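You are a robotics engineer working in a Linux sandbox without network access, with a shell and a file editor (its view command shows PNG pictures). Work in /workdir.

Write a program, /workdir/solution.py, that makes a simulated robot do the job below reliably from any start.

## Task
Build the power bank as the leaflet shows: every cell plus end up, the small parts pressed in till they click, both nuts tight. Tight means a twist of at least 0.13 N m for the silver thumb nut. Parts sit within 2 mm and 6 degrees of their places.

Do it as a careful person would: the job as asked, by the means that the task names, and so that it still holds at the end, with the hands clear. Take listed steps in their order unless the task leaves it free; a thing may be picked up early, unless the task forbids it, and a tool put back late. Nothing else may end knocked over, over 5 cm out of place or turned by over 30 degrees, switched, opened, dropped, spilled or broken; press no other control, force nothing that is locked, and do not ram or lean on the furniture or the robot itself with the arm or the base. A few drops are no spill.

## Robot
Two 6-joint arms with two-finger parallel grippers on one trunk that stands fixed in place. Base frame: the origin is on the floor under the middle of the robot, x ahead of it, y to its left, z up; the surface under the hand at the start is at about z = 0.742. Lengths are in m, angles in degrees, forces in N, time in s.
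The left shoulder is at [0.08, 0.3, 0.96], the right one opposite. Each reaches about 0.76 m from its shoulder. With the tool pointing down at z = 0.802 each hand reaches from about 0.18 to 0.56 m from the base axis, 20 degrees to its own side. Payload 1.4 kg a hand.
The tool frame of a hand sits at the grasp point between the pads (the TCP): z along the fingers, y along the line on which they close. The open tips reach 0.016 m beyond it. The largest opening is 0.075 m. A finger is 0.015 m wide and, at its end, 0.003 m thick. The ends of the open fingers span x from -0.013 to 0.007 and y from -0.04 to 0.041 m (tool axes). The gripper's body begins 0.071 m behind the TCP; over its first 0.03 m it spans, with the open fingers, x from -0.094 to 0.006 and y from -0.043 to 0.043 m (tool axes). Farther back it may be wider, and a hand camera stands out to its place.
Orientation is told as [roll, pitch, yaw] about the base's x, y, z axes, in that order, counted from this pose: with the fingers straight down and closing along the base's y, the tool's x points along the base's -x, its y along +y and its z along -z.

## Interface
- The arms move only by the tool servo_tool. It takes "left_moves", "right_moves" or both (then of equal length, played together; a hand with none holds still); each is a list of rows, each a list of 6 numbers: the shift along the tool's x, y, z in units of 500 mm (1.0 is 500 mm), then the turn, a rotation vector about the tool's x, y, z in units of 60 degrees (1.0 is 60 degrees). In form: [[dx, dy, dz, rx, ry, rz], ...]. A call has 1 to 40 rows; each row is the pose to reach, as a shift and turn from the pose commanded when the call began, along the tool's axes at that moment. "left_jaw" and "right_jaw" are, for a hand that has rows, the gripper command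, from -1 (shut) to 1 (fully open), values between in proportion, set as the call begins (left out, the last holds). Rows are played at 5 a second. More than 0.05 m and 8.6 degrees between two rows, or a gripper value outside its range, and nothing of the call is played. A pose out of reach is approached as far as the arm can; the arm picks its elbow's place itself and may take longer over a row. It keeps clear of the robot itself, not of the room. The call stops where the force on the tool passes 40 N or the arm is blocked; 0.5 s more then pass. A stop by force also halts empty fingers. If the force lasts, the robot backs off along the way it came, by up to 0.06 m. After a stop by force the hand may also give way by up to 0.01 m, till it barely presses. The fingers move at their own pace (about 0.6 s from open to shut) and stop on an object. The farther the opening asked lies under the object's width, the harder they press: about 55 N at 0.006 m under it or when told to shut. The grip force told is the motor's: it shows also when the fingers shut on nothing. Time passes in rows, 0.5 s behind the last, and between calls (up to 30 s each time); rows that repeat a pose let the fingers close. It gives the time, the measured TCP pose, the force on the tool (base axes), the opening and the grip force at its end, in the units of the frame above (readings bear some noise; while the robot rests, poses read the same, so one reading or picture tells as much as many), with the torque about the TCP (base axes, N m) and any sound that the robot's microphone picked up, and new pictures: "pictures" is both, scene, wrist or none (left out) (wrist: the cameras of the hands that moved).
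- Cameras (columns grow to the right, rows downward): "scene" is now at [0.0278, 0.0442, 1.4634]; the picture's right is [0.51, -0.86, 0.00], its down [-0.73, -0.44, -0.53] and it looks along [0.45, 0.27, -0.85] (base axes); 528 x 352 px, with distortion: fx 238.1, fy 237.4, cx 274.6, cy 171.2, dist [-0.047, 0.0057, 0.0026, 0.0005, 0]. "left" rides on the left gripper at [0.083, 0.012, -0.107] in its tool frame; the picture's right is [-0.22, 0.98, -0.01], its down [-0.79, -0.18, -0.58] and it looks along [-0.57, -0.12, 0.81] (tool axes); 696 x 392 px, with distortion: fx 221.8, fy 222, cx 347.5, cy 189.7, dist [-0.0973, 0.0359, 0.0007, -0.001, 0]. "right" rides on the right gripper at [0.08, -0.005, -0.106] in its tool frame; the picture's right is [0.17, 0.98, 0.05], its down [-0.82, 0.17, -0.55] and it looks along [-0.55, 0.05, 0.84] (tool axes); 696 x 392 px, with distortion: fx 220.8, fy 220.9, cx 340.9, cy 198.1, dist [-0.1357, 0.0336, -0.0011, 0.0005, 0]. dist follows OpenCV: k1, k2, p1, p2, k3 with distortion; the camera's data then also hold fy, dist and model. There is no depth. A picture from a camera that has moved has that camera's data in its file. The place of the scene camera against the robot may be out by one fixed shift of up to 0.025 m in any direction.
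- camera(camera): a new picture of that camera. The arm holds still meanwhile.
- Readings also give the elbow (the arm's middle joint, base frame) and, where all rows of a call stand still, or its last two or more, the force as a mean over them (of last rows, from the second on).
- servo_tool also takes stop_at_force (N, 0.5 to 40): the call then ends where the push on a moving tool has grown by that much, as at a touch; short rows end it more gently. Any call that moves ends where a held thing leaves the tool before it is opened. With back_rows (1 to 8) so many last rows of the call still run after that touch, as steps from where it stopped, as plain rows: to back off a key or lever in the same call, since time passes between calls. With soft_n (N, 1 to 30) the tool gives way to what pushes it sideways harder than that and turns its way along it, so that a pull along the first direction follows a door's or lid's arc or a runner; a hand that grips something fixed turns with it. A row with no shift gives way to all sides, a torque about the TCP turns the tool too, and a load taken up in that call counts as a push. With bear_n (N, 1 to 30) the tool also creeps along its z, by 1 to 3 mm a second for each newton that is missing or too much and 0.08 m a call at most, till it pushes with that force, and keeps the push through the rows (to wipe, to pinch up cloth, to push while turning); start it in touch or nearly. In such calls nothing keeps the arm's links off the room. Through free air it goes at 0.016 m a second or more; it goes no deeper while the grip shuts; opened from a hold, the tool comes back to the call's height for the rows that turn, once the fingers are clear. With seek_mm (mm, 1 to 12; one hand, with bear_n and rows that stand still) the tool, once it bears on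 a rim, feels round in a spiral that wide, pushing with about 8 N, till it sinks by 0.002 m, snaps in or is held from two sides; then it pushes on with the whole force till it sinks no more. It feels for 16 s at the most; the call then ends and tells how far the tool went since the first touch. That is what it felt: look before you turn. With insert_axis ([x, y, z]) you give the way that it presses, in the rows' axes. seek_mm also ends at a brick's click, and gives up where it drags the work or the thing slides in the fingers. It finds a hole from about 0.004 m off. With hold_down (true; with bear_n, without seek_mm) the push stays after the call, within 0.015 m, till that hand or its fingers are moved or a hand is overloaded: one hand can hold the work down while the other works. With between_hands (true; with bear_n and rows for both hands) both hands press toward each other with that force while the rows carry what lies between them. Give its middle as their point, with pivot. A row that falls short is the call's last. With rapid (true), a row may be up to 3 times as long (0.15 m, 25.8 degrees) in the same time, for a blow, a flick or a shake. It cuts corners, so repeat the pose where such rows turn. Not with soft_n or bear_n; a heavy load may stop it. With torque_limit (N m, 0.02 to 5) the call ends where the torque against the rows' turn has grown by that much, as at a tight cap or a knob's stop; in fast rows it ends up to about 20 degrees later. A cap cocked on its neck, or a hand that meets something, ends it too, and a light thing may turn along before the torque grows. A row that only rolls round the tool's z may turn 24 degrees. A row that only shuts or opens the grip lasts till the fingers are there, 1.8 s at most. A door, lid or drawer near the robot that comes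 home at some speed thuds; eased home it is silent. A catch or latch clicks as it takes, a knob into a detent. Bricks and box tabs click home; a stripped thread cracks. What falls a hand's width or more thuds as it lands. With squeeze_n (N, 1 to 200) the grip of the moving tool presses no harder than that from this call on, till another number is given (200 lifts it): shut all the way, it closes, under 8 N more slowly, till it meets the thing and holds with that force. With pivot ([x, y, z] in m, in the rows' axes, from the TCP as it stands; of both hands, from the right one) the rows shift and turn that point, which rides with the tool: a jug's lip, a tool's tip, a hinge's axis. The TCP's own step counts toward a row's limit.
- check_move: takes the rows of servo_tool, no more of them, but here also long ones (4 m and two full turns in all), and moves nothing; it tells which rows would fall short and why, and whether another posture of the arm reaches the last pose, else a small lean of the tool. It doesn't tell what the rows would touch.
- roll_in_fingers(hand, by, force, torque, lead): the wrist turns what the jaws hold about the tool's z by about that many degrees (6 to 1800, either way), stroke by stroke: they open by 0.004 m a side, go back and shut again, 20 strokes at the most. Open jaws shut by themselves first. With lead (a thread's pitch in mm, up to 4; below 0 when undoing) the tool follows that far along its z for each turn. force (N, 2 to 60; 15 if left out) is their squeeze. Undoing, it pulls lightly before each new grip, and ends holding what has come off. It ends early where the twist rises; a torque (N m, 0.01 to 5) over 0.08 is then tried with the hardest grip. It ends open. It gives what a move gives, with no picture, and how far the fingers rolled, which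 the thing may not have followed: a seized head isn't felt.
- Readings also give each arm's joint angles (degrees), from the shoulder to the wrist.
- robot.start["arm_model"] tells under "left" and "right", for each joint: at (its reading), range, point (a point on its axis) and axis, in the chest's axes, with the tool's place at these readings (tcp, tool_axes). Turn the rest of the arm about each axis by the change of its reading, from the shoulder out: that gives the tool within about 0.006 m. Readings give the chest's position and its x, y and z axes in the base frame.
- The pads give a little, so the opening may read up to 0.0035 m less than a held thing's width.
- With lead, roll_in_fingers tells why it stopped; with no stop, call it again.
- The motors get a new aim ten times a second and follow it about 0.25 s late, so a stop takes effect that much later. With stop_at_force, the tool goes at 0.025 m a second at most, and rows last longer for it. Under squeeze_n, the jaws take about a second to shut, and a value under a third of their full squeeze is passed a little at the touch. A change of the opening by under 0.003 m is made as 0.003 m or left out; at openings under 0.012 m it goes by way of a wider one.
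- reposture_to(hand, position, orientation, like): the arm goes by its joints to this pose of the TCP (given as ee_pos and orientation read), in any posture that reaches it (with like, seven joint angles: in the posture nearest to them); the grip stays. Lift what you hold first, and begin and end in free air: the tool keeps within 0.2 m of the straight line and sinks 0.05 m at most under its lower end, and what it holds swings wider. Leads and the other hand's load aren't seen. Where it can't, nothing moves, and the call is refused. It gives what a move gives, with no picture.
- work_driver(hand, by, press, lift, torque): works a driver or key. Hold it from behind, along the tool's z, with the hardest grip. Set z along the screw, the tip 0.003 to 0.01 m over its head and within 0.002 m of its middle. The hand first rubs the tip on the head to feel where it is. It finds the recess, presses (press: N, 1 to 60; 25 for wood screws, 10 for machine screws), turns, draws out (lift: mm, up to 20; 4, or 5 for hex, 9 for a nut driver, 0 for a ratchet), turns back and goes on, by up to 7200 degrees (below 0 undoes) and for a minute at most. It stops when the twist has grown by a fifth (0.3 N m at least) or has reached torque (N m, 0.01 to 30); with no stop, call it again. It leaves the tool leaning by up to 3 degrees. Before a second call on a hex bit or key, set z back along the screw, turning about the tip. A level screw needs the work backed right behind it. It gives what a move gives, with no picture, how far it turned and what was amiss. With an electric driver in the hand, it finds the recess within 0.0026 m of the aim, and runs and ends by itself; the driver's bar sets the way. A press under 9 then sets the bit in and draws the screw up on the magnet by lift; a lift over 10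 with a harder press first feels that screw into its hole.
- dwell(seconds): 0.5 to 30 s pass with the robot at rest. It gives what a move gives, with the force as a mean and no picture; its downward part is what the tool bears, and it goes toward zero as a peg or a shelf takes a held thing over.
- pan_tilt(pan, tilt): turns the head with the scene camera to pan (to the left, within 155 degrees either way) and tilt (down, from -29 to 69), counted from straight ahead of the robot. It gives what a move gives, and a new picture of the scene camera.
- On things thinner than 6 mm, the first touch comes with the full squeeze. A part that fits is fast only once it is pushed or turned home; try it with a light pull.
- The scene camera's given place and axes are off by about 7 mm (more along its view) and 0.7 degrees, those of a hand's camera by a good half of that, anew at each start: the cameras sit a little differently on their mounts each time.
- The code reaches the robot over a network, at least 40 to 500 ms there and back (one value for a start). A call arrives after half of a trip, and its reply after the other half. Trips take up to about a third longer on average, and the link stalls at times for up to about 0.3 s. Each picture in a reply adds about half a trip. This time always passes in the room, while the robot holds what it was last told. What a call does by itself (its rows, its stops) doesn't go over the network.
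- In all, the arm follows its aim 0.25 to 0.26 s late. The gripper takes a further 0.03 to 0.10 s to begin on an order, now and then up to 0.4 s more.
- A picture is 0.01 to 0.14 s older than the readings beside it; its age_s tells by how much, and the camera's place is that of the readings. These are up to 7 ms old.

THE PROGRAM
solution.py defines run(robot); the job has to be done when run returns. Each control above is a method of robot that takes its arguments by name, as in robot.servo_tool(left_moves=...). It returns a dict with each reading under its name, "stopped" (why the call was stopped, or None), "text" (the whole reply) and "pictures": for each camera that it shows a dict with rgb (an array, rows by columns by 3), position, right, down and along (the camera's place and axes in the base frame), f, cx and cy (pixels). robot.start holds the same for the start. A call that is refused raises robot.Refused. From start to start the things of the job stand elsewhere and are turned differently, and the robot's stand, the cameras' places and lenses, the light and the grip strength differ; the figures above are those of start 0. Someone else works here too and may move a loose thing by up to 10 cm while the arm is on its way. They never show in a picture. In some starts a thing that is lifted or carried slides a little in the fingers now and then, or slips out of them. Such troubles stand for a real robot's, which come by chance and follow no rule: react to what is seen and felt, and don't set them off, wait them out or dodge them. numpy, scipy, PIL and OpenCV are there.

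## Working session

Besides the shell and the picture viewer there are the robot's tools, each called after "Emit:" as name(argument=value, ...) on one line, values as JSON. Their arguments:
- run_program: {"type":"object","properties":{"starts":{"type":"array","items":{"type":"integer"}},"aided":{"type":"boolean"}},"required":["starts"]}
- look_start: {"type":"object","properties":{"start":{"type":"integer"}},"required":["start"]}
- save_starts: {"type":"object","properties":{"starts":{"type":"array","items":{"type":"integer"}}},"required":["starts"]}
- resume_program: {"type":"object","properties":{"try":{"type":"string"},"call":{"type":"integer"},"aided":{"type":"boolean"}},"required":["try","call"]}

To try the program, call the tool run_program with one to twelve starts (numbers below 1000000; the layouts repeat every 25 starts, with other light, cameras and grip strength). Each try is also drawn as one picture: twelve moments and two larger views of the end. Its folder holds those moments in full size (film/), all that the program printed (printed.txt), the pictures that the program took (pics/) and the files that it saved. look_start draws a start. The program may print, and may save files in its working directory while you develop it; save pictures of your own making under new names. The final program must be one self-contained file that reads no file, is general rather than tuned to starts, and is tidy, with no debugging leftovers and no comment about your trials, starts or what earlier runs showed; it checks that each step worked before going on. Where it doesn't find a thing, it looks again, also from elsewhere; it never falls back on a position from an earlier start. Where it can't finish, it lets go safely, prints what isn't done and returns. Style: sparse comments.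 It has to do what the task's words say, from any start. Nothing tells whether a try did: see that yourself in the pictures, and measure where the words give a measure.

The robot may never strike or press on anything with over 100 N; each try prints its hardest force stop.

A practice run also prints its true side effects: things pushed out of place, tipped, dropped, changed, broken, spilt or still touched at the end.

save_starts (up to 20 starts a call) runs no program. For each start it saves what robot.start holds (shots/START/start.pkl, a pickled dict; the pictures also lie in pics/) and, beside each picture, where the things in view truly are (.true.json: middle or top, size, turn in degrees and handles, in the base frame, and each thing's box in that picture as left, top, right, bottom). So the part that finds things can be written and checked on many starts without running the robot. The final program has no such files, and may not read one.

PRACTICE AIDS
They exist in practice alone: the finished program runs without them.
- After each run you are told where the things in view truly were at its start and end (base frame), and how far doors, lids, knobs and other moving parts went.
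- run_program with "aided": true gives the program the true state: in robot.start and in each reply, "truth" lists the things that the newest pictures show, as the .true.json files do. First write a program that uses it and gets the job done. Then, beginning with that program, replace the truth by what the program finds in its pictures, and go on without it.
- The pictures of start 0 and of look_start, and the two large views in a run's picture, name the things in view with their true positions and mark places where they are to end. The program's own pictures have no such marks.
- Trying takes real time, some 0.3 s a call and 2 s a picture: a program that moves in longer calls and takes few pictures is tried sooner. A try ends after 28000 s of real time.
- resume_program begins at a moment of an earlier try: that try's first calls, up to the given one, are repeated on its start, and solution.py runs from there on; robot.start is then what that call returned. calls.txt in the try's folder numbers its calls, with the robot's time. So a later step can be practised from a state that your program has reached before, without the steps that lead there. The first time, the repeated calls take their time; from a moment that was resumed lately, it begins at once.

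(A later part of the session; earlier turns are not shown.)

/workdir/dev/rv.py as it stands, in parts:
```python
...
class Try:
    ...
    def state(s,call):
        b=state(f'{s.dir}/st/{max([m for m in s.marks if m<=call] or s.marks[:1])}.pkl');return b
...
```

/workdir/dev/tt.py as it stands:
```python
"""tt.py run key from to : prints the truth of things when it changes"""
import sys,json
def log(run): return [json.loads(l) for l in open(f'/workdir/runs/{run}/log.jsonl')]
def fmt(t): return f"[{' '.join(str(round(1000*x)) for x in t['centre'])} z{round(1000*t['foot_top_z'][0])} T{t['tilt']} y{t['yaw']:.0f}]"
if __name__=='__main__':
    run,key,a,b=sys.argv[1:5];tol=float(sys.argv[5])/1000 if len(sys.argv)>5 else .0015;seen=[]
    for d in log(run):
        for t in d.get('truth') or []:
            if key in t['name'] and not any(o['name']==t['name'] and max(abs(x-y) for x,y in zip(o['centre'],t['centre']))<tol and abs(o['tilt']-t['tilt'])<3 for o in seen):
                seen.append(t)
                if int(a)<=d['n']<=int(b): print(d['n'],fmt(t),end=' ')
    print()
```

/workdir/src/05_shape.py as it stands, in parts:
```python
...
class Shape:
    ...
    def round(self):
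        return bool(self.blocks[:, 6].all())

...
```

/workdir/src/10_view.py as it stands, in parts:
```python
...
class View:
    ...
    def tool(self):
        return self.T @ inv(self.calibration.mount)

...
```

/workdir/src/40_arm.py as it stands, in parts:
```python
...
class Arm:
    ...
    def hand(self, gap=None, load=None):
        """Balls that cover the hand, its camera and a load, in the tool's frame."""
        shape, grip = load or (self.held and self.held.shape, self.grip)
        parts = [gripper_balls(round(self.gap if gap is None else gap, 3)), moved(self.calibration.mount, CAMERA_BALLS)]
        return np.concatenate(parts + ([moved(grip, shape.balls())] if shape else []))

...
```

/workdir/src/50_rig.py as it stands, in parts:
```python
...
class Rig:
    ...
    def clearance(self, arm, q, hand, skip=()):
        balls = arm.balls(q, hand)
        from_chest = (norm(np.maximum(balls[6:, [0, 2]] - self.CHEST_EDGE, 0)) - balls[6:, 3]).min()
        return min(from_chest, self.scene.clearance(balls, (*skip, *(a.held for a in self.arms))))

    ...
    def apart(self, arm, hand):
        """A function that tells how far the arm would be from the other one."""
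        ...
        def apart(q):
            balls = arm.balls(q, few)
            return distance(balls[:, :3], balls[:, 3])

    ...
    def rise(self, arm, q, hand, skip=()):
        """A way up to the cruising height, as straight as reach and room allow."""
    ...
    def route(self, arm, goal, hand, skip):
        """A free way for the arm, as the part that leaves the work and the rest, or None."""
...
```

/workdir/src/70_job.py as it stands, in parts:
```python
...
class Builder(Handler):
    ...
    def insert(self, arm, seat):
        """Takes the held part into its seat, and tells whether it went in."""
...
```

```bash
cd /workdir && cat src/40_arm.py src/50_rig.py
```

```text
# ---------------------------------------------------------------- moving an arm

SHOULDER_ONLY, WRIST_ONLY = np.eye(6)[1], np.arange(6) > 2


class Arm:
    """An arm driven joint by joint. Its angles are true ones, unless they are called readings."""

    STICTION = DEG * np.array([0.4, 1.0, -0.9, 0.65, 0.6, 0.55])
    DRAG = DEG * np.array([0.25, 0.9, 0.5, 0.5, 0.45, 0.38])
    STIFFNESS = np.array([75, 70, 70, 15, 10, 10])

    def __init__(self, robot, side):
        self.robot, self.side, self.outward = robot, side, 1 if side == "left" else -1
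        self.base = np.array([0.06, 0.3 * self.outward, 0.96])
        self.read(robot.start)
        self.command, self.aim = self.read_pose, self.reading
        self.calibration = Calibration(self.base, inv(self.read_pose) @ camera_pose(robot.start["pictures"][side]))
        self.lens = Lens(robot.start["pictures"][side])
        self.bias, self.residual = DEG * np.array([0, -0.25, 0, 0, 0, 0]), np.eye(4)
        self.held, self.grip, self.width, self.heard, self.view = None, None, 0.0, "", None
        self.rest, self.partner, self.sure_grip = self.reading, None, None

    def read(self, reply):
        angles, s = DEG * np.array(reply[self.side + "_joint angles"]), -self.outward
        self.reading = (angles[[0, 1, 3, 4, 5, 6]] - [0, 0, 0, 0, np.pi / 2, 0]) * [s, 1, 1, 1, s, s]
        R = Rotation.from_euler("xyz", reply[self.side + "_orientation"], degrees=True).as_matrix()
        self.read_pose = pose(R * [-1, 1, -1], reply[self.side + "_ee_pos"])
        self.gap = reply[self.side + "_finger_gap"]
        self.force, self.torque = np.array(reply[self.side + "_force"]), np.array(reply[self.side + "_ft_torque"])

    @property
    def clicked(self):
        return "snap" in self.heard or "click" in self.heard

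    @property
    def q(self):
        return self.reading + self.calibration.error(self.reading)

    @property
    def tool(self):
        return self.tool_at(self.q)

    def tool_at(self, q):
        return self.calibration.stand @ forward(self.base, q) @ self.residual

    def joints(self, T):
        return inverse(self.base, inv(self.calibration.stand) @ T @ inv(self.residual))

    def beside(self, centre, aside=55, distance=0.245, lean=10, turn=0, z=1.0):
        """The joints for a pose whose bearing lies outward of the centre's; left to itself, the pose of rest."""
        s = self.outward
        bearing = s * min(s * np.arctan2(*(centre - self.base)[1::-1]) + aside * DEG, (55 if distance < 0.25 else 40) * DEG)
        place = (*(self.base + distance * rot(2, bearing)[:, 0])[:2], z)
        return self.joints(pose(tool_axes(bearing + s * turn * DEG, lean * DEG), place))

    def room(self, q):
        return np.minimum(joint_room(q), joint_room(q - self.calibration.values[:6]))

    def aim_for(self, q):
        return q - self.calibration.error(q - self.calibration.values[:6]) + self.bias

    def line(self, T, step=6 * MM):
        """Joint angles along a straight way of the tool."""
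        move = offset(self.tool, T)
        count = int(max(norm(move[:3]), 0.15 * norm(move[3:])) / step) + 1
        return self.joints(self.tool @ nudges(np.linspace(0 * move, move, count + 1)[1:]))

    def towards(self, T):
        """The small joint step that brings the tool to the pose, damped where the arm is stretched."""
        weights = np.repeat([1, 0.15], 3)
        J = jacobian(self.base, self.q) * weights[:, None]
        error = (offset(self.tool, T).reshape(2, 3) @ self.tool[:3, :3].T).ravel() * weights
        return np.linalg.solve(J.T @ J + 0.025 ** 2 * np.eye(6), J.T @ error)

    def swung(self, q, height):
        """The joints after the shoulder alone has raised the tool."""
        return q + SHOULDER_ONLY * height / jacobian(self.base, q)[2, 1]

    def yielding(self, q, point, force):
        """How far the aims must lie beyond the joints to exert the force at the point."""
        return force @ jacobian(self.base, q, point)[:3] / self.STIFFNESS

    def hand(self, gap=None, load=None):
        """Balls that cover the hand, its camera and a load, in the tool's frame."""
        shape, grip = load or (self.held and self.held.shape, self.grip)
        parts = [gripper_balls(round(self.gap if gap is None else gap, 3)), moved(self.calibration.mount, CAMERA_BALLS)]
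        return np.concatenate(parts + ([moved(grip, shape.balls())] if shape else []))

    def balls(self, q, hand):
        T, joints, _ = chain(self.base, q)
        links = [np.c_[np.linspace(joints[k], joints[k + 1], 6), [radius] * 6] for k, radius in ((1, 0.06), (2, 0.06), (3, 0.05))]
        return moved(self.calibration.stand, np.concatenate(links + [moved(T @ self.residual, hand)]))

    def play(self, aims, gap=None, **options):
        """Sends the motors through the given aims; returns why that was cut short, if it was."""
        steps, self.view = [(self.aim, self.command)], None
        for aim in aims:
            start, move = steps[-1][0], offset(steps[-1][1], forward(self.base, aim))
            count = int(max(norm(move[:3]) / 0.028, norm(move[3:]) / (8 * DEG), abs(aim - start)[:5].max() / (4 * DEG))) + 1
            steps += [(a, forward(self.base, a)) for a in np.linspace(start, aim, count + 1)[1:]]
        if gap is not None:
            options[self.side + "_jaw"] = float(np.clip(gap / 0.0375 - 1, -1, 1))
        for k in range(1, len(steps), 40):
            rows = [(offset(self.command, T) / np.repeat([0.5, 60 * DEG], 3)).tolist() for _, T in steps[k:k + 40]]
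            reply = self.robot.servo_tool(**{self.side + "_moves": rows}, **options)
            self.aim, self.command = steps[k:k + 40][-1]
            self.read(reply)
            self.heard += str(reply.get("heard") or "")
            if reply["stopped"] or "out of reach" in reply["text"]:
                trace("STOP", reply["stopped"], reply["text"].partition("out of reach")[2][:150])
                self.let_up(reply)
                return reply["stopped"] or f"the {self.side} arm fell short"
        return None

    def let_up(self, reply):
        """Commands the pose that is read, so that the command is known again."""
        for arm in (self, self.partner)[:2 if reply["stopped"] else 1]:
            arm.read(reply)
            arm.aim, arm.command = arm.reading, arm.read_pose
        with contextlib.suppress(self.robot.Refused):
            self.read(self.robot.reposture_to(hand=self.side, position=reply[self.side + "_ee_pos"],
                                              orientation=reply[self.side + "_orientation"],
                                              like=reply[self.side + "_joint angles"]))

    def trail(self, path):
        """Aims that lead the joints along the path in spite of their friction."""
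        path = np.array([self.q, *path])
        leads = self.DRAG * np.tanh((path[1:] - path[np.maximum(np.arange(len(path) - 1) - 4, 0)]) / (0.3 * DEG))
        return [self.aim_for(q) + lead for q, lead in zip(path[1:], leads)]

    def shiver(self, aim, joints=1.0, size=2.2, count=14):
        """A fading shiver, which leaves sticky joints at their aim."""
        return [aim + k * self.STICTION * joints for k in np.linspace(size, 0.6, count) * (-1) ** np.arange(count)] + [aim]

    def stir(self, aim, size, count=24):
        """A trembling of all joints about the aim, by which a part finds its way in."""
        swell = size * np.sin(np.linspace(0.5, np.pi, count)) ** 0.5
        phases = np.arange(count)[:, None] * [1.3, 3.1, 2.6, 1.9, 1.5, 2.2] + RANDOM.uniform(0, 7, 6)
        return aim + swell[:, None] * np.sin(phases) * self.STICTION * [0.7, 1, 0.7, 1, 1, 1]

    def picture(self):
        picture = self.robot.camera(camera=self.side)["pictures"][self.side]
        return View(picture, self.calibration, self.reading, self.gap)


# ---------------------------------------------------------------- two arms in the room

class Rig:
    """Moves both arms clear of things and of each other, and looks with their cameras."""

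    CRUISE, CHEST_EDGE = 0.135, (0.145, 0.965)
    # Bearing from the work, distance from the shoulder, lean, turn and height of the first looks.
    SURVEY = [(55, 0.30, 5, 0, 0.93), (45, 0.46, 30, -20, 0.96), (22, 0.50, 25, -60, 0.92), (10, 0.42, -10, -95, 0.92),
              (20, 0.33, 0, 0, 0.98), (0, 0.36, 10, 50, 0.92), (-8, 0.46, 15, 85, 0.92), (-20, 0.45, 25, 35, 0.96),
              (0, 0.52, 40, 10, 0.925), (8, 0.40, 25, -10, 0.92)]

    def __init__(self, robot):
        self.robot, self.arms, self.scene = robot, [Arm(robot, side) for side in ("left", "right")], None
        self.arms[1].partner, self.arms[0].partner = self.arms
        self.last_seen, self.unsure, self.focus = None, [], None

    def work_centre(self, ahead):
        """Roughly the middle of the work, which lies to the left of the large blue mat."""
        view = View(self.robot.camera(camera="scene")["pictures"]["scene"])
        tone = (view.rgb + 4.0) / np.median(view.rgb[100:250, 150:380] + 4.0, axis=(0, 1))
        v, u = np.nonzero((tone[..., 2] > 1.6 * tone[..., 0]) & (tone[..., 2] > 0.5))
        blue = view.on_level(np.c_[u, v], TABLE_GUESS)
        blue = blue[norm((blue - ahead)[:, :2]) < 0.45]
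        if len(blue) < 300:
            return ahead
        mat = np.median(blue, axis=0)
        return mat + 0.2 * rot(2, 0.6 * np.arctan2(mat[1], mat[0]))[:, 1]

    def survey(self, centre, take):
        """Views from high over the whole work, which both arms take in turn from their rests."""
        views = []
        for arm in self.arms:
            for place in self.SURVEY:
                arm.play([arm.aim_for(arm.beside(centre, *place))] * 3, gap=0.02)
                views.append(take(arm))
            arm.play([arm.aim_for(arm.rest)])
        return views

    def clearance(self, arm, q, hand, skip=()):
        balls = arm.balls(q, hand)
        from_chest = (norm(np.maximum(balls[6:, [0, 2]] - self.CHEST_EDGE, 0)) - balls[6:, 3]).min()
        return min(from_chest, self.scene.clearance(balls, (*skip, *(a.held for a in self.arms))))

    @staticmethod
    def distance_from(arm):
        """A function that tells how far sets of balls are from the arm."""
        theirs = arm.balls(arm.q, arm.hand())
        large, tree = theirs[theirs[:, 3] > 0.02], cKDTree(theirs[:, :3])

        def distance(points, radii):
            to_large = (cdist(points.reshape(-1, 3), large[:, :3]) - large[:, 3]).min(1).reshape(points.shape[:-1])
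            return (np.minimum(to_large, tree.query(points, distance_upper_bound=0.13)[0] - 8 * MM) - radii).min(-1)

        return distance

    def apart(self, arm, hand):
        """A function that tells how far the arm would be from the other one."""
        distance, few = self.distance_from(arm.partner), np.r_[hand[::4], hand[hand[:, 3] > 0.02]]

        def apart(q):
            balls = arm.balls(q, few)
            return distance(balls[:, :3], balls[:, 3])

        return apart

    def rise(self, arm, q, hand, skip=()):
        """A way up to the cruising height, as straight as reach and room allow."""
        path, wanted = [q], min(self.clearance(arm, q, hand, skip), 0.012)
        choices = sorted(itertools.product((1, 0.5), (0, 0.3, 0.7, 1.2, -0.5), (0, 0.6, -0.6), (0, 2, 4, -3)),
                         key=lambda c: 1 - c[0] + abs(c[1]) + 2 * abs(c[2]) + abs(c[3]) / 3)
        while len(path) < 25:
            T = arm.tool_at(path[-1])
            if (moved(T, hand) @ [0, 0, 1, -1]).min() > self.scene.level + self.CRUISE:
                break
            inward, step, best = unit((arm.base - T[:3, 3]) * [1, 1, 0]), min(4 + 2 * len(path), 20) * MM, (-9, None)
            side = np.cross(UP, inward)
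            for up, back, aside, lean in choices:
                turn = about(T[:3, 3], cv2.Rodrigues(side * lean * step)[0])
                q = arm.joints(shift(*step * (up * UP + back * inward + aside * side)) @ turn @ T)
                if arm.room(q) >= min(arm.room(path[-1]), 2 * DEG):
                    best = max(best, (self.clearance(arm, q, hand, skip), q), key=lambda item: item[0])
                    if best[0] > wanted - 0.5 * MM:
                        break
            if best[1] is None:
                best = wanted, path[-1] - 2 * step * SHOULDER_ONLY
            wanted = min(max(wanted, best[0] - 4 * MM), 0.012)
            path.append(best[1])
        return path

    def route(self, arm, goal, hand, skip):
        """A free way for the arm, as the part that leaves the work and the rest, or None."""
        def between(a, b):
            return list(np.linspace(a, b, int(abs(b - a).max() / (2.4 * DEG)) + 2)[1:])

        def free(q):
            return (apart(q) > distance and (moved(arm.tool_at(q), hand) @ [0, 0, 1, -1]).min() > self.scene.level + 0.05
                    and self.clearance(arm, q, hand) > 0.02)

        apart = self.apart(arm, hand)
        distance = min(0.045, apart(arm.q) - 2 * MM)
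        up, down = (list(itertools.takewhile(lambda q: apart(q) > distance, self.rise(arm, q, balls, skip)))
                    for q, balls in ((arm.q, arm.hand()), (goal, hand)))
        if not down or not up:
            return None
        goals = [(q, down[:k][::-1]) for k, q in enumerate(down) if free(q)]
        tucked = [q + share * (arm.rest - q) * [0, 1, 1, 1, 1, 0] for q in (up[-1], down[-1]) for share in (0.2, 0.5, 1)]
        around = [q + RANDOM.normal(0, size * DEG, 6) for q in (up[-1], down[-1]) for size in np.linspace(4, 25, 15)]
        nodes = (goals or [(down[-1], down[:-1][::-1])]) + [(q, None) for q in tucked + around if arm.room(q) > 0 and free(q)]
        starts = [k for k, q in enumerate(up) if free(q)] or [len(up) - 1]
        queue, reached, order = [], set(), itertools.count()

        def expand(cost, first, path):
            for k, (q, tail) in enumerate(nodes):
                total = cost + norm(q - (first + path)[-1])
                heapq.heappush(queue, (total + norm(q - goal), next(order), total, k, first, path))

        for k in starts:
            expand(norm(up[k] - up[0]), up[:k + 1], [])
        while queue:
            _, _, cost, k, first, path = heapq.heappop(queue)
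            steps = between((first + path)[-1], nodes[k][0])
            if k not in reached and all(map(free, steps[:-1])):
                if nodes[k][1] is not None:
                    return first[1:], path + steps + nodes[k][1]
                reached.add(k)
                expand(cost, first, path + steps)
        return None

    def travel(self, arm, goal, gap=None, skip=()):
        hand, other = arm.hand(gap), arm.partner
        way = self.route(arm, goal, hand, skip)
        if way is None and goal is not arm.rest:
            for mover in (other,) if self.route(other, other.rest, other.hand(), ()) else (arm, other):
                self.park(mover)
            way = self.route(arm, goal, hand, skip)
        if way is None:
            raise Trouble(f"the {arm.side} arm finds no free way")
        up, onward = way
        if up and gap is not None:
            self.follow(arm, arm.trail(up))
            up = []
        aims = arm.trail(up + onward)
        self.follow(arm, aims + aims[-1:], gap=gap)

    def follow(self, arm, aims, **options):
        arm.partner.view = None
        stopped = arm.play(aims, **options)
        if arm.held and arm.gap < 0.6 * arm.width:
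            thing, arm.held = arm.held, None
            thing.T = arm.tool @ arm.grip
            self.lose(thing, "slipped out of the fingers")
        if stopped:
            raise Trouble(stopped)

    def lose(self, thing, how):
        self.scene.things.remove(thing)
        self.last_seen = thing.middle
        raise Trouble(f"the {thing} {how}")

    def make_room(self, arm, path):
        if min(map(self.apart(arm, arm.hand()), path)) < 0.04:
            self.park(arm.partner)

    def park(self, arm):
        self.travel(arm, arm.rest)

    def look(self, arm):
        """A placed view from where the arm stands; it also tells where the hand truly is."""
        if arm.view is None:
            view = arm.view = arm.picture()
            view.mask_hand(2)
            self.scene.landmarks.place(view)
            view.cov = view.cov + np.diag(np.repeat([0.05 * MM, 0.02 * DEG], 3) ** 2)
            if self.focus and view.support < 40:
                others = [thing for thing in self.scene.things if thing is not self.focus]
                fit([Thing(self.focus.shape, self.focus.T).doubt(0.2, 0.1, 0.01, 0.2)], [view], others, loose_views=True)
            arm.residual = inv(arm.calibration.stand @ forward(arm.base, arm.q)) @ view.tool
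        if arm.held:
            arm.held.T = arm.tool @ arm.grip
        arm.view.hands = self.hand_planes(arm.partner)
        return arm.view

    @staticmethod
    def hand_planes(arm):
        camera = apply(arm.calibration.mount, corners((-0.024, -0.024, -0.04), (0.024, 0.07, 0))[[0, 2, 4, 6, 1, 3, 5, 7]])
        return hull_planes(apply(arm.tool, np.r_[hand_hulls(arm.gap), [camera]])) + [0, 0, 0, 0.5 * MM]

    def watch(self, arm, points, eyes=(), slopes=(25, 60), near=0.13, skip=()):
        """Brings the arm's camera to where it sees the points well, across the sight of the given eyes."""
        middle, lens, hand = points.mean(0), arm.lens, arm.hand()
        own = hull_planes(hand_hulls(arm.gap)) + [0, 0, 0, 8 * MM]
        solids = np.concatenate([self.hand_planes(arm.partner)] + [
            thing.shape.planes(thing.T) - [0, 0, 0, MM] for thing in self.scene.things
            if thing not in skip and norm(thing.middle - middle) < 0.15 + thing.radius])
        lean, turn, roll, distance, u, v = RANDOM.uniform((-15, -180, -25, near, 0.15, 0.12), (55, 180, 25, 0.4, 0.85, 0.85), (12000, 6)).T
        R = tool_axes(turn * DEG, lean * DEG, roll * DEG)
        sights = apply(arm.calibration.mount, unit(lens.rays(np.c_[u, v] * lens.size)) * distance[:, None])
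        tools = np.r_[[arm.tool], pose(R, middle - (R @ sights[..., None])[..., 0])]
        q, cameras = arm.joints(tools), tools @ arm.calibration.mount
        ways = cameras[:, :3, 3] - middle
        slope = np.arcsin(unit(ways)[:, 2]) / DEG
        worth = (arm.room(q) > 5 * DEG) * np.exp(-abs(slope - np.clip(slope, *slopes)) / 15) / np.maximum(norm(ways), near)
        for eye in eyes:
            worth *= norm(np.cross(unit(ways), unit(eye - middle)))
        worth *= (tools[:, 2, 3] > self.scene.level + 0.075) * np.where(np.arange(len(q)), 1, 1.3)
        best, apart, order = (0.0, None), self.apart(arm, hand), np.argsort(-worth)[:np.count_nonzero(worth)][:3000]
        few = np.r_[hand[::40], hand[hand[:, 3] > 0.02], [(*-HAND, 0.05)]]
        spots = apply(tools[order], few[:, :3])
        order = order[(self.distance_from(arm.partner)(spots, few[:, 3]) > 0.065 - 0.02 * (order == 0))
                      & ~self.scene.inside(spots - 0.02 * UP, None).any(-1)]
        for k in order[:500]:
            if worth[k] <= best[0]:
                break
            uv, eye = lens.project(apply(inv(cameras[k]), points)), cameras[k, :3, 3]
            seen = (abs(uv / lens.size - 0.5) < 0.45).all(1) & ~hidden(eye, points, solids)
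            seen &= ~hidden(arm.calibration.mount[:3, 3], apply(inv(tools[k]), points), own)
            if (worth[k] * seen.mean() > best[0] and self.clearance(arm, q[k], hand) > 0.025 - 0.01 * (k == 0)
                    and apart(q[k]) > 0.06 - 0.015 * (k == 0)):
                best = worth[k] * seen.mean(), k
        if best[1] is None:
            return False
        if best[1]:
            self.travel(arm, q[best[1]])
        return True
```

```bash
cd /workdir && cat dev/tr.sh; W=150 dev/tr.sh 046_start20 0 400 'miss|trim' | head -50; echo; cat dev/rv.py
```

```text
#!/bin/bash
# tr.sh run from to [exclude regex]
awk -v a=$2 -v b=$3 '$1>=a && $1<=b' /workdir/runs/$1/trace.txt | grep -Ev "${4:-^$}" | sed -E 's/ +/ /g; s/\[ /[/g; s/ \]/]/g; s/([0-9]\.[0-9])[0-9] /\1 /g; s/([0-9]\.[0-9])[0-9]\]/\1]/g; s/array//g; s/np.float64//g' | cut -c1-${W:-170}
45 refine 534 6096 [0.2 1.1] 97
45 refine 490 3042 [0.1 0.5] 35
45 refine 531 6066 [0.2 1.1] 100
45 refine 498 3168 [0.1 0.5] 31
45 refine 1324 11424 [0.1 0.6] 228
45 refine 1294 8820 [0.1 0.3] 144
45 holder ((0.5621437536168776), holder in jig, 0.00095)
45 found [(rack, 49)]
45 found [(pink cell, 74), (pink cell, 60), (pink cell, 53), (pink cell, 53)]
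45 found [(green cell, 64), (green cell, 62), (green cell, 52), (green cell, 40)]
45 found [(sleeve, 51)]
45 found [(contact plate, 62)]
45 found [(top plate, 64), (top plate, 23)]
45 found [(charge board, 38)]
45 lies lamp chip [(1, 59, 219), (1, 59, 219), (1, 59, 219), (-1, 36, 27), (-1, 36, 28), (0, 14, -25), (0, 15, -32)]
45 found [(lamp chip, 59)]
45 lies button [(1, 47, 96), (1, 46, 93), (-1, 31, 33), (0, 27, 17), (0, 29, 23)]
45 found [(button, 47)]
45 lies dome [(1, 62, 192), (1, 62, 192), (-1, 44, 135)]
45 lies dome [(1, 27, 42), (1, 27, 42), (-1, 23, 6)]
45 found [(dome, 62), (dome, 22)]
45 lies port block [(1, 58, 306), (1, 58, 307), (1, 57, 298), (-1, 53, 98), (-1, 53, 98), (0, 17, -25), (0, 22, -4), (0, 30, 35), (0, 30, 35)]
45 lies port block [(1, 21, 6), (1, 20, 4), (1, 21, 7), (-1, 31, 27), (-1, 31, 28), (0, 23, 4), (0, 21, -4), (0, 27, 24), (0, 26, 18)]
45 found [(port block, 58), (port block, 20)]
45 lies nut [(1, 49, 161), (1, 49, 162), (-1, 35, 65), (0, 26, 18), (0, 18, -22)]
45 lies nut [(1, 43, 123), (1, 49, 153), (-1, 38, 81), (0, 31, 46), (0, 33, 54)]
45 lies nut [(1, 27, 43), (1, 27, 43), (-1, 26, 21), (0, 16, -29), (0, 12, -56)]
45 found [(nut, 49), (nut, 49), (nut, 16)]
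45 ADV 0 contact plate t 69 cpu 49
52 lies nut [(1, 59, 87), (1, 59, 88), (-1, 40, 39), (0, 18, -10), (0, 7, -34)]
52 review nut [678.0 -280.3 735.1] 1 0.59
52 ADV 0 contact plate t 126 cpu 51
61 lies nut [(1, 57, 82), (1, 52, 73), (-1, 43, 47), (0, 15, -17), (0, 19, -8)]
61 review nut [371.3 -158.2 729.8] 1 0.57
61 SPECIAL [contact plate]
61 plan contact plate [647.5 -193.9 739.5] None inf None
61 shunt contact plate right 12.2 [360. 20. 725.0] 1.0
64 seen [-0.7 -1.3 0.2] 0.6 0.8 18
68 seen [-0.9 -0.2 0.1] 0.3 0.8 7
70 gap 40.5 41.5
71 gauge [0.6 -0.1 0.1 -0.5 -0.6 0.0] [31] 0.6 None
72 STOP stopped in row 8 (right hand): the held thing left the tool; the commanded pose is now the measured one 
73 TROUBLE the contact plate slipped out of the fingers
73 ADV 0 contact plate t 208 cpu 60
78 TROUBLE the left arm finds no free way
78 ADV 0 contact plate t 232 cpu 61
83 TROUBLE the left arm finds no free way
83 ADV 0 contact plate t 254 cpu 61
88 TROUBLE the left arm finds no free way
88 ADV 0 contact plate t 278 cpu 62

"""offline replay of a logged try"""
import sys;sys.path.insert(0,'/workdir/dev')
from go import *
import tt
env.trace=lambda *a:None
def loud(*keys): env.trace=lambda *a:(not keys or a[0].strip() in keys) and print(*a)
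class Try:
    def __init__(s,run):
        s.run=run if '_' in run else run.replace('.','_start');s.dir=f'/workdir/runs/{s.run}';L=load(s.dir,False)
        s.L={d['n']:d for d in L};s.marks=sorted(int(os.path.basename(f)[:-4]) for f in glob.glob(s.dir+'/st/*'));s._X=None
    def state(s,call):
        b=state(f'{s.dir}/st/{max([m for m in s.marks if m<=call] or s.marks[:1])}.pkl');return b
    def pics(s,a,z): return [n for n in range(a,z+1) if n in s.L and set(s.L[n]['pictures'])-{'scene'} and s.L[n]['call']=='camera']
    def view(s,b,n):
        d=s.L[n];a=next(a for a in b.arms if a.side in d['pictures']);p=dict(d['pictures'][a.side]);p['rgb']=cv2.imread(p['file'])[...,::-1].copy()
        for x in b.arms: x.read(d)
        a.view=None;a.picture=lambda:View(p,a.calibration,a.reading,a.gap);v=b.look(a);del a.picture;v.n,v.side=n,a.side;return v
    def views(s,b,a,z): return [s.view(b,n) for n in s.pics(a,z)]
    def truth(s,key,a,z=None):
        """true things, as last seen in the calls a..z"""
        out=[]
        for n in range(a,(z or a)+1):
            for t in s.L.get(n,{}).get('truth') or []:
                if key in t['name']: out=[o for o in out if o['name']!=t['name'] or norm(np.subtract(o['centre'],t['centre']))>.008 and ('cell' in t['name'] or 'nut' in t['name'])]+[t]
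        return out
    @property
    def X(s):
        if s._X is None:
            import io
            with contextlib.redirect_stdout(io.StringIO()): s._X=compare(s.state(0).scene,s.truth('',0,s.marks[0]))
        return s._X
    def where(s,t): return apply(s.X,t['centre'])
def label(im,t): cv2.putText(im,str(t),(2,11),0,.4,(0,255,255));return im
def crop(v,c,w=.1,px=220,aspect=.8,gamma=.7): return label(lookat(v,np.array(c),w,w*aspect,w/px,gamma)[0],f'{v.n}{v.side[0]}')
def out(ims,width=1400):
    os.system('rm -f /workdir/v/a.png');sheet(ims,'/workdir/v/a.png',width)
os.system('rm -f /workdir/v/a.png')
```

```bash
cd /workdir && cat > /tmp/a.py <<'E'
from rv import *
t=Try('046.20');print(t.marks[:12])
b=t.state(78)
for a in b.arms: print(a.side,(a.q/DEG).round(),(a.rest/DEG).round(),a.tool[:3,3].round(3),a.gap,b.apart(a,a.hand())(a.q))
for a in b.arms:
    print(a.side,'route',b.route(a,a.rest,a.hand(),()) is not None)
    up=b.rise(a,a.q,a.hand());ap=b.apart(a,a.hand())
    print([round(ap(q),3) for q in up],[round(b.clearance(a,q,a.hand()),3) for q in up], round(ap(a.rest),3),b.clearance(a,a.rest,a.hand()))
for n in range(72,84):
    d=t.L[n];print(n,d['call'],np.round(d['left_ee_pos'],2),np.round(d['right_ee_pos'],2),d['stopped'])
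E
PYTHONPATH=dev python /tmp/a.py; ls runs/046_start20 runs/046_start20/film
```

```text
runs/046_start20:
calls.txt
film
film.png
log.jsonl
pics
printed.txt
solution.py
st
trace.txt

runs/046_start20/film:
00_0s.png
01_33s.png
02_58s.png
03_136s.png
04_193s.png
05_287s.png
06_375s.png
07_550s.png
08_687s.png
09_956s.png
10_1127s.png
11_1198s.pngTraceback (most recent call last):
  File "/tmp/a.py", line 1, in <module>
    from rv import *
  File "/workdir/dev/rv.py", line 3, in <module>
    from go import *
  File "/workdir/dev/go.py", line 1, in <module>
    from env import *
  File "/workdir/dev/env.py", line 5, in <module>
    for _f in sorted(glob.glob('/workdir/src/*.py')): exec(compile(open(_f).read(),_f,'exec'))
                                                      ~~~~^^^^^^^^^^^^^^^^^^^^^^^^^^^^^^^^^^^^
  File "/workdir/src/00_geom.py", line 8, in <module>
    import cv2
ModuleNotFoundError: No module named 'cv2'
```

```bash
cd /workdir && echo $PYTHONPATH; cat > dev/r <<'E'
#!/bin/bash
# run stdin as a script with the replay tools
{ echo "import sys;sys.path.insert(0,'/workdir/dev')"; echo "from rv import *"; cat; } > /tmp/r_$$.py; cd /workdir; python /tmp/r_$$.py "$@"; rm /tmp/r_$$.py
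E
chmod +x dev/r; tail -n +2 /tmp/a.py | dev/r
```

```text
[45, 52, 73, 78, 83, 88, 93, 98, 103, 108, 111, 114]
left [ 32.  -4. 103.  70.  -1.   5.] [ 19.  -4. 102.  73.  -0.  -0.] [0.27 0.44 1.  ] 0.0195 0.481697396046513
right [-20.  -4. 101.  73.   1.   1.] [-20.  -4. 102.  73.   0.   1.] [ 0.29 -0.39  1.  ] 0.0 0.481697396046513
left route False
[np.float64(0.482)] [np.float64(-0.027)] 0.482 0.03
right route True
[np.float64(0.482)] [np.float64(0.03)] 0.482 0.03
72 servo_tool [0.27 0.44 1.  ] [ 0.66 -0.16  0.86] stopped in row 8 (right hand): the held thing left the tool; the commanded pose is now the measured one
73 reposture_to [0.27 0.44 1.  ] [ 0.66 -0.16  0.86] None
74 servo_tool [0.27 0.44 1.  ] [ 0.56 -0.21  0.83] None
75 servo_tool [0.27 0.44 1.  ] [ 0.54 -0.24  0.82] None
76 camera [0.27 0.44 1.  ] [ 0.54 -0.24  0.82] None
77 servo_tool [0.27 0.44 1.  ] [ 0.3  -0.38  1.01] None
78 servo_tool [0.27 0.44 1.  ] [ 0.3  -0.38  1.01] None
79 servo_tool [0.27 0.44 1.  ] [ 0.53 -0.24  0.87] None
80 servo_tool [0.27 0.44 1.  ] [ 0.55 -0.2   0.84] None
81 camera [0.27 0.44 1.  ] [ 0.55 -0.2   0.84] None
82 servo_tool [0.27 0.44 1.  ] [ 0.32 -0.38  1.01] None
83 servo_tool [0.27 0.44 1.  ] [ 0.3  -0.38  1.01] None
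```

```bash
cd /workdir && cat src/30_scene.py
```

```text
# ---------------------------------------------------------------- finding things

def table_tilt(points):
    """The rotation that makes the flat patches near each other lie level."""
    steps = (points[:, None] - points).reshape(-1, 3)
    steps, slope = steps[(norm(steps) < 0.12) & (abs(steps[:, 2]) < 4 * MM)], np.zeros(2)
    for tolerance in np.geomspace(2 * MM, 0.4 * MM, 40):
        weighted = steps[:, :2] * np.exp(-((steps[:, 2] - steps[:, :2] @ slope) / tolerance) ** 2 / 2)[:, None]
        slope = np.linalg.solve(weighted.T @ steps[:, :2], weighted.T @ steps[:, 2])
    return Rotation.from_rotvec([-slope[1], slope[0], 0]).as_matrix()


def leaning_boards(points, level):
    """The leaflets, as solid slabs fitted to the landmarks above the table."""
    points, boards = points[points[:, 2] > level + 0.035], []
    while len(points) > 30 and len(boards) < 2:
        a, b, c = points[RANDOM.integers(len(points), size=(3, 400))]
        normals = unit(np.cross(b - a, c - a))
        near = (abs(points @ normals.T - (a * normals).sum(1)) < 3 * MM) & (abs(abs(normals[:, 2]) - 0.5) < 0.3)
        on = near[:, near.sum(0).argmax()]
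        if on.sum() < 25:
            break
        on &= norm(points - np.median(points[on], axis=0)) < 0.3
        middle = points[on].mean(0)
        normal = np.linalg.svd(points[on] - middle, full_matrices=False)[2][2]
        normal = normal * np.sign(normal[2])
        side = unit(np.cross(UP, normal))
        T = pose(np.c_[side, np.cross(normal, side), normal], middle)
        left, right = np.percentile((points[on] - middle) @ side, (0.5, 99.5)) / MM
        boards.append(Thing(Shape("leaflet").solid(-250, 0, right - left + 50, 440, ((left + right) / 2, 0)), T))
        points = points[boards[-1].shape.distance(T, points) > 0.03]
    return boards


def fence(shoulder, work):
    """A bound to the left of the shoulder and the work, short of the room's wall."""
    way = (work - shoulder)[:2]
    T = pose(rot(2, np.arctan2(way[1], way[0]) + np.arcsin(min(0.26 / norm(way), 1))), shoulder)
    return Thing(Shape("wall").solid(-300, 500, 1000, 200, (300, 320)), T)


class Mosaic:
    """How well the views agree on colours and edges, at each place over the table."""

    PITCH, BORDER = 2.5 * MM, 50

    def __init__(self, views, low, high):
        self.views, self.maps = views, collections.OrderedDict()
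        self.grid = np.stack(np.meshgrid(*(np.arange(a, b, self.PITCH) for a, b in zip(low, high))), -1)

    def blend(self, z, values, power):
        coarse = self.grid[::4, ::4] + 1.5 * self.PITCH
        points, votes, total = np.dstack([coarse, np.full(coarse.shape[:2], z)]), 0, 4.0
        for view in self.views:
            uv, weight = (cv2.resize(a.astype("f"), None, fx=4, fy=4)[:len(self.grid), :self.grid.shape[1]]
                          for a in (view.project(points), norm(points - view.eye) ** -power))
            weight = np.atleast_3d(weight * (view.room(uv) > 0))
            votes, total = votes + weight * np.atleast_3d(values(view, uv)), total + weight
        return votes / total

    def layer(self, cue, z):
        z = round(z / (4 * MM)) * 4 * MM
        if (cue, z) not in self.maps:
            if cue in COLOURS:
                layer = self.blend(z, lambda view, uv: view.shows(cue, uv), 2)[..., 0]
            else:
                tone = np.log(self.blend(z, lambda view, uv: sample(view.rgb, uv) / view.calibration.white.astype("f"), 4) + 0.2)
                slope = cv2.Scharr(tone, -1, 1, 0, scale=1 / 32) + 1j * cv2.Scharr(tone, -1, 0, 1, scale=1 / 32)
                layer = (slope ** 2).sum(2) / ((abs(slope) ** 2).sum(2) + 0.002)
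            self.maps[cue, z] = np.pad(layer, self.BORDER)
            if len(self.maps) > 30:
                self.maps.popitem(last=False)
        self.maps.move_to_end((cue, z))
        return self.maps[cue, z]

    def at(self, cue, points):
        return sample(self.layer(cue, points[0, 2]), (points[:, :2] - self.grid[0, 0]) / self.PITCH + self.BORDER)

    def share(self, cue, points, weights=None):
        rows, columns = self.grid.shape[:2]
        cells = (points[:, :2] / self.PITCH).round().astype(int) + self.BORDER
        parts = (self.layer(cue, z)[v:v + rows, u:u + columns] for (u, v), z in zip(cells, points[:, 2]))
        return sum(parts if weights is None else map(np.multiply, parts, weights.tolist())).real / len(points)

    def candidates(self, shape, rests, count):
        """The likeliest poses of the shape, which lies as in one of the rests, turned about the vertical."""
        best, which, poses = np.zeros(self.grid.shape[:2], "f"), np.zeros(self.grid.shape[:2], int), []
        for rest in rests:
            spots = {colour: points for colour, points in shape.spots_seen(rest, rest[:3, 3] + UP).items() if colour != "dim"}
            edges, tangents, weights = shape.edges_seen(rest, rest[:3, 3] + 0.2 * UP)
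            few = np.s_[::len(edges) // 40 + 1]
            turns = 1 if shape.round and abs(rest[2, 2]) > 0.9 else 24 if Thing(shape, rest).radius < 0.03 else 60
            for angle in np.arange(turns if spots else 0) * 2 * np.pi / turns:
                T = spin(2, angle) @ rest
                shares = [self.share(colour, apply(T, points)) + 0.1 for colour, points in spots.items()]
                score = np.prod(shares, axis=0) ** (1 / len(shares)) - 0.1
                normals = tangents[few] @ T[:3, :3].T @ [1j, 1, 0]
                score *= 0.1 + np.maximum(self.share("edges", apply(T, edges[few]), normals ** 2 * weights[few] / weights.mean()), 0)
                which[score > best], best = len(poses), np.maximum(best, score)
                poses.append(T)
        v, u = np.nonzero((best == cv2.dilate(best, np.ones((9, 9)))) & (best > max(0.02, 0.2 * best.max())))
        cells = sorted(zip(v, u), key=best.__getitem__, reverse=True)[:count]
        return [Thing(shape, shift(*self.grid[cell]) @ poses[which[cell]], best[cell]) for cell in cells]


def resting(shape, R, z):
    box = corners(*shape.bounds()) @ R.T
    return pose(R, (*-box.mean(0)[:2], z - box[:, 2].min()))


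def merit(thing):
    return thing.rating * (1 if thing.upright else 0.9)


class Scene:
    """The table, the holder, the parts and what else stands about."""

    AREA = (0.1, -0.7), (0.85, 0.85)

    def __init__(self, views):
        self.views, self.shapes, self.things, self.risers = list(views), make_shapes(), [], []
        self.level, self.landmarks = rough_alignment(views), Landmarks()
        self.add_landmarks(views, UP, self.level + np.arange(-0.02, 0.036, 0.002))
        stand = about(np.array([0.5, 0, self.level]), table_tilt(self.landmarks.points))
        self.landmarks = Landmarks()
        for view in views:
            view.T, view.calibration.stand = stand @ view.T, stand
            view.mask_hand(2)
        self.add_landmarks(views, UP, self.level + np.arange(-0.02, 0.036, 0.002))
        facing = rot(2, -12 * DEG) @ rot(1, -55 * DEG) @ UP
        self.add_landmarks(views, facing, facing @ [0.75, 0, self.level] + np.arange(-0.15, 0.15, 0.003))
        self.boards = leaning_boards(self.landmarks.points, self.level)
        balance_white(views, self.level)

    def add_landmarks(self, views, normal, depths):
        for view in views:
            nearest = sorted(self.views, key=lambda other: norm(other.eye - view.eye))
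            self.landmarks.extend(view, nearest[1:11], normal, depths)
        for _ in range(2):
            self.landmarks.refine(self.views)

    def named(self, name):
        return [thing for thing in self.things if thing.shape.name == name]

    def loose(self, name=None):
        return [t for t in self.things if t.shape.name in ([name] if name else PARTS) and t not in self.stack]

    def clearance(self, balls, skip=(), table=True, room=0.03):
        if table:
            heights = balls @ [0, 0, 1, -1] - self.level
            low = balls[heights < room + 0.02]
            to_clutter = self.clutter.query(low[:, :3], distance_upper_bound=0.08)[0] - low[:, 3] - 0.01
            room = min(heights.min(), to_clutter.min(initial=room))
        for thing in self.things + self.boards + self.risers:
            near = balls[norm(balls[:, :3] - thing.middle) - balls[:, 3] < thing.radius + room]
            if len(near) and thing not in skip:
                room = min(room, (thing.shape.distance(thing.T, near[:, :3]) - near[:, 3]).min())
        return room

    def inside(self, points, skip):
        hit = np.zeros(points.shape[:-1], bool)
        for thing in {*self.things, *self.boards, *self.risers} - {skip}:
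            near = norm(points - thing.middle) < thing.radius
            hit[near] |= thing.shape.distance(thing.T, points[near]) < 0
        return hit

    def free_spots(self, thing):
        """Places on the bare table and on the risers where the thing may be set down."""
        room = max(thing.shape.bounds()[1, :2]) * 0.8
        cells = np.argwhere(self.bare[::8, ::8] > room) * 8 * Mosaic.PITCH
        places = [(*(self.AREA[0] + cell[::-1]), self.level) for cell in cells]
        places = [p for p in places if self.clearance(np.array([[*p, 0]]) + [0, 0, 0.01, 0], [thing], False, 1) > room + 0.015]
        places += [riser.T[:3, 3] for riser in self.risers if min(riser.radius / thing.radius, 1) > 0.3
                   and self.clearance(moved(riser.T, np.zeros((1, 4))), [thing, riser], False, 1) > 0.02]
        return pose(p=np.reshape(places, (-1, 3)))

    def map_table(self, mosaic):
        """Notes the bare table about the work, the risers, and where unknown things lie."""
        table, mat = (mosaic.share(colour, np.array([[0, 0, self.level]])) for colour in ("table", "mat"))
        bare = (table > 0.6).astype(np.uint8)
        cells = [(apply(thing.T, corners(*thing.shape.bounds()))[:, :2] - self.AREA[0]) / mosaic.PITCH for thing in self.things]
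        known = cv2.fillConvexPoly(0 * bare, cv2.convexHull(np.concatenate(cells).astype(np.int32)), 1)
        known = cv2.distanceTransform(1 - known, cv2.DIST_L2, 3) * mosaic.PITCH < 0.1
        self.bare = cv2.distanceTransform(bare * known, cv2.DIST_L2, 3) * mosaic.PITCH
        self.risers = [Thing(Shape("riser").solid(-9, 0, *1.15 * thing.shape.bounds()[1, :2] / MM), thing.T)
                       for thing in self.things if thing.T[2, 3] > self.level + 7 * MM and thing.shape.name in ON_RISERS]
        points = mosaic.grid[::4, ::4][cv2.blur(table + mat, (5, 5))[::4, ::4] < 0.25]
        points = np.c_[points, np.full(len(points), self.level + 0.01)]
        self.note_clutter(points[apply(inv(self.holder.T), points)[:, 0] > 0.25])

    def note_clutter(self, points):
        self.clutter = cKDTree(points[np.min([t.shape.distance(t.T, points) for t in self.things], axis=0) > 0.03])

    def move_stack(self, base, before):
        for thing in self.stack:
            if thing is not base:
                thing.T = base.T @ inv(before) @ thing.T

    def is_free(self, thing):
        """Whether the thing is clear of all that is known, and neither on nor under a loose part."""
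        room = max(min(np.subtract(*thing.shape.bounds()[::-1])) / 2 - 3 * MM, MM)
        column = thing.middle + np.arange(-20, 21, 2)[:, None] * MM * UP
        return (all(board.shape.distance(board.T, thing.middle) > -0.02 for board in self.boards)
                and all(other.shape.distance(other.T, column if other in self.loose() else thing.middle).min() > room
                        and norm(other.middle - thing.middle) > 8 * MM for other in self.things if other is not thing))

    def refine(self, thing, views, flat=3.0, height=2.5):
        search(thing.doubt(flat, height, 1, 7), views, self.things)
        fit([thing.doubt(3, height, 1, 4)], views, self.things)
        thing.rating = likeness(thing, views, self.things)(thing.T[None], 0)[0]
        return thing

    def identify(self, thing, views):
        """The best of all the ways in which the thing may lie about its place."""
        shape, found = thing.shape, [thing]
        jitter = pose(p=RANDOM.normal(0, [2 * MM + 0.05 * thing.radius] * 2 + [2 * MM], (40, 3)))
        floor = max(apply(thing.T, corners(*shape.bounds()))[:, 2].min(), self.level + MM)
        others = [other for other in self.things if other is not thing]
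        for R in shape.lies:
            turns = spin(2, np.arange(1 if shape.round and abs(R[2, 2]) > 0.9 else 18) * 20 * DEG)
            trials = [Thing(shape, T) for T in shift(*thing.middle[:2]) @ turns @ resting(shape, R, floor)]
            ratings = [likeness(trial, views[:3], others)(jitter @ trial.T, 1.5 * MM).max() for trial in trials]
            found += [self.refine(trials[k], views, 3 + 50 * thing.radius) for k in np.argsort(ratings)[-2:]]
        evidence = [(merit(t) - 0.2) * sum((outline(view, t, others)[2] ** 2).sum() for view in views) for t in found]
        trace(" lies", thing, [(round(t.T[2, 2]), round(100 * t.rating), round(e)) for t, e in zip(found, evidence)])
        return found[np.argmax(evidence)] if max(evidence) > 0 else max(found, key=merit)

    def open_share(self, thing, mosaic):
        """How much of what lies around the thing is table, mat, wood or something known."""
        ring, ways = apply(thing.T, thing.shape.balls()[:, :3]), compass(12)
        ring = (*thing.middle[:2], ring[:, 2].min()) + ways * (((ring - thing.middle) @ ways.T).max(0) + 8 * MM)[:, None]
        known = np.min([other.shape.distance(other.T, ring) for other in self.things], axis=0) < 6 * MM
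        return np.minimum(known + sum(mosaic.at(colour, ring) for colour in ("table", "mat", "wood")) / 0.7, 1).mean()

    def candidates(self, mosaic, name, wanted, any_lie):
        shape, on_stack = self.shapes[name], max(2 * t.middle[2] - t.T[2, 3] - self.level for t in self.stack[1:] or self.things[1:2]) / MM
        lifts = [11.5] if name in ON_RISERS else [0] if name in ("rack", "sleeve") else [1, 5]
        rests = [resting(shape, R, self.level + lift * MM) for R in shape.lies[:4 if any_lie else 1]
                 for lift in ({*lifts, 1, 5, 18, on_stack} if any_lie else lifts)]
        trials = [t for t in mosaic.candidates(shape, rests, 100) if norm(t.middle - self.holder.middle) < 0.65 and self.is_free(t)]
        scores, found = [thing.rating for thing in trials[:12]], []
        for thing, score in zip(trials, scores):
            trust, views = min(score / min(scores[:wanted]) + 0.2, 1), best_views(mosaic.views, thing, 7)
            if len(views) > 1 and trust > 0.7:
                self.refine(thing, views, 3 + 50 * thing.radius, 4 if any_lie else 2.5)
                found.append((thing, trust * min(self.open_share(thing, mosaic) + 0.15, 1)))
        found.sort(key=lambda item: -merit(item[0]) * item[1])
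        for thing, trust in found[:wanted + 1]:
            if any_lie or thing.radius < 0.025:
                thing = self.identify(thing, best_views(mosaic.views, thing, 7))
            thing.rating *= trust
            yield thing

    def missing(self):
        return {name: count - len(self.named(name)) for name, count in {"rack": 1, **PARTS}.items() if count > len(self.named(name))}

    def find_parts(self, mosaic, any_lie=False, least=0.25):
        """Adds the missing things that the mosaic's views show, and returns them."""
        known = len(self.things)
        for name, wanted in self.missing().items():
            found = sorted(self.candidates(mosaic, name, wanted, any_lie), key=merit, reverse=True)
            trace("found", [(t, round(100 * merit(t))) for t in found])
            for thing in found:
                if merit(thing) > least + 0.07 * (not thing.upright) and name in self.missing() and self.is_free(thing):
                    self.things.append(thing)
        return self.things[known:]

    def find_holder(self, mosaic):
        shape, best = self.shapes["holder in jig"], (0.3, None, None)
        rests = [shift(z=self.level + z) for z in np.arange(-12, 12, 4) * MM]
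        for trial, scale in itertools.product(mosaic.candidates(shape, rests, 3), (0.95 * MM, MM, 1.05 * MM)):
            shape.scale, thing = scale, Thing(shape, trial.T)
            views = best_views(mosaic.views, thing, 6)
            best = max(best, (search(thing.doubt(3, 4, 0.05, 4), views), thing, scale), key=lambda item: item[0])
        trace("holder", best)
        if best[1] is None:
            raise Trouble("the cell holder is not to be seen")
        _, both, shape.scale = best
        mosaic.maps.clear()
        views = best_views(mosaic.views, both, 14)
        fit([both.doubt(3, 3, 0.05, 3)], views, (), (3, 2, 2, 1.5), rescale=True)
        for other in self.shapes.values():
            other.scale = shape.scale
        self.level = both.T[2, 3] - 7.5 * shape.scale
        self.holder, jig = (Thing(self.shapes[name], both.T).doubt(1, 0.2, 0.05, 1) for name in ("holder", "jig"))
        self.things, self.stack = [self.holder, jig], [self.holder]
        fit(self.things, views)
```

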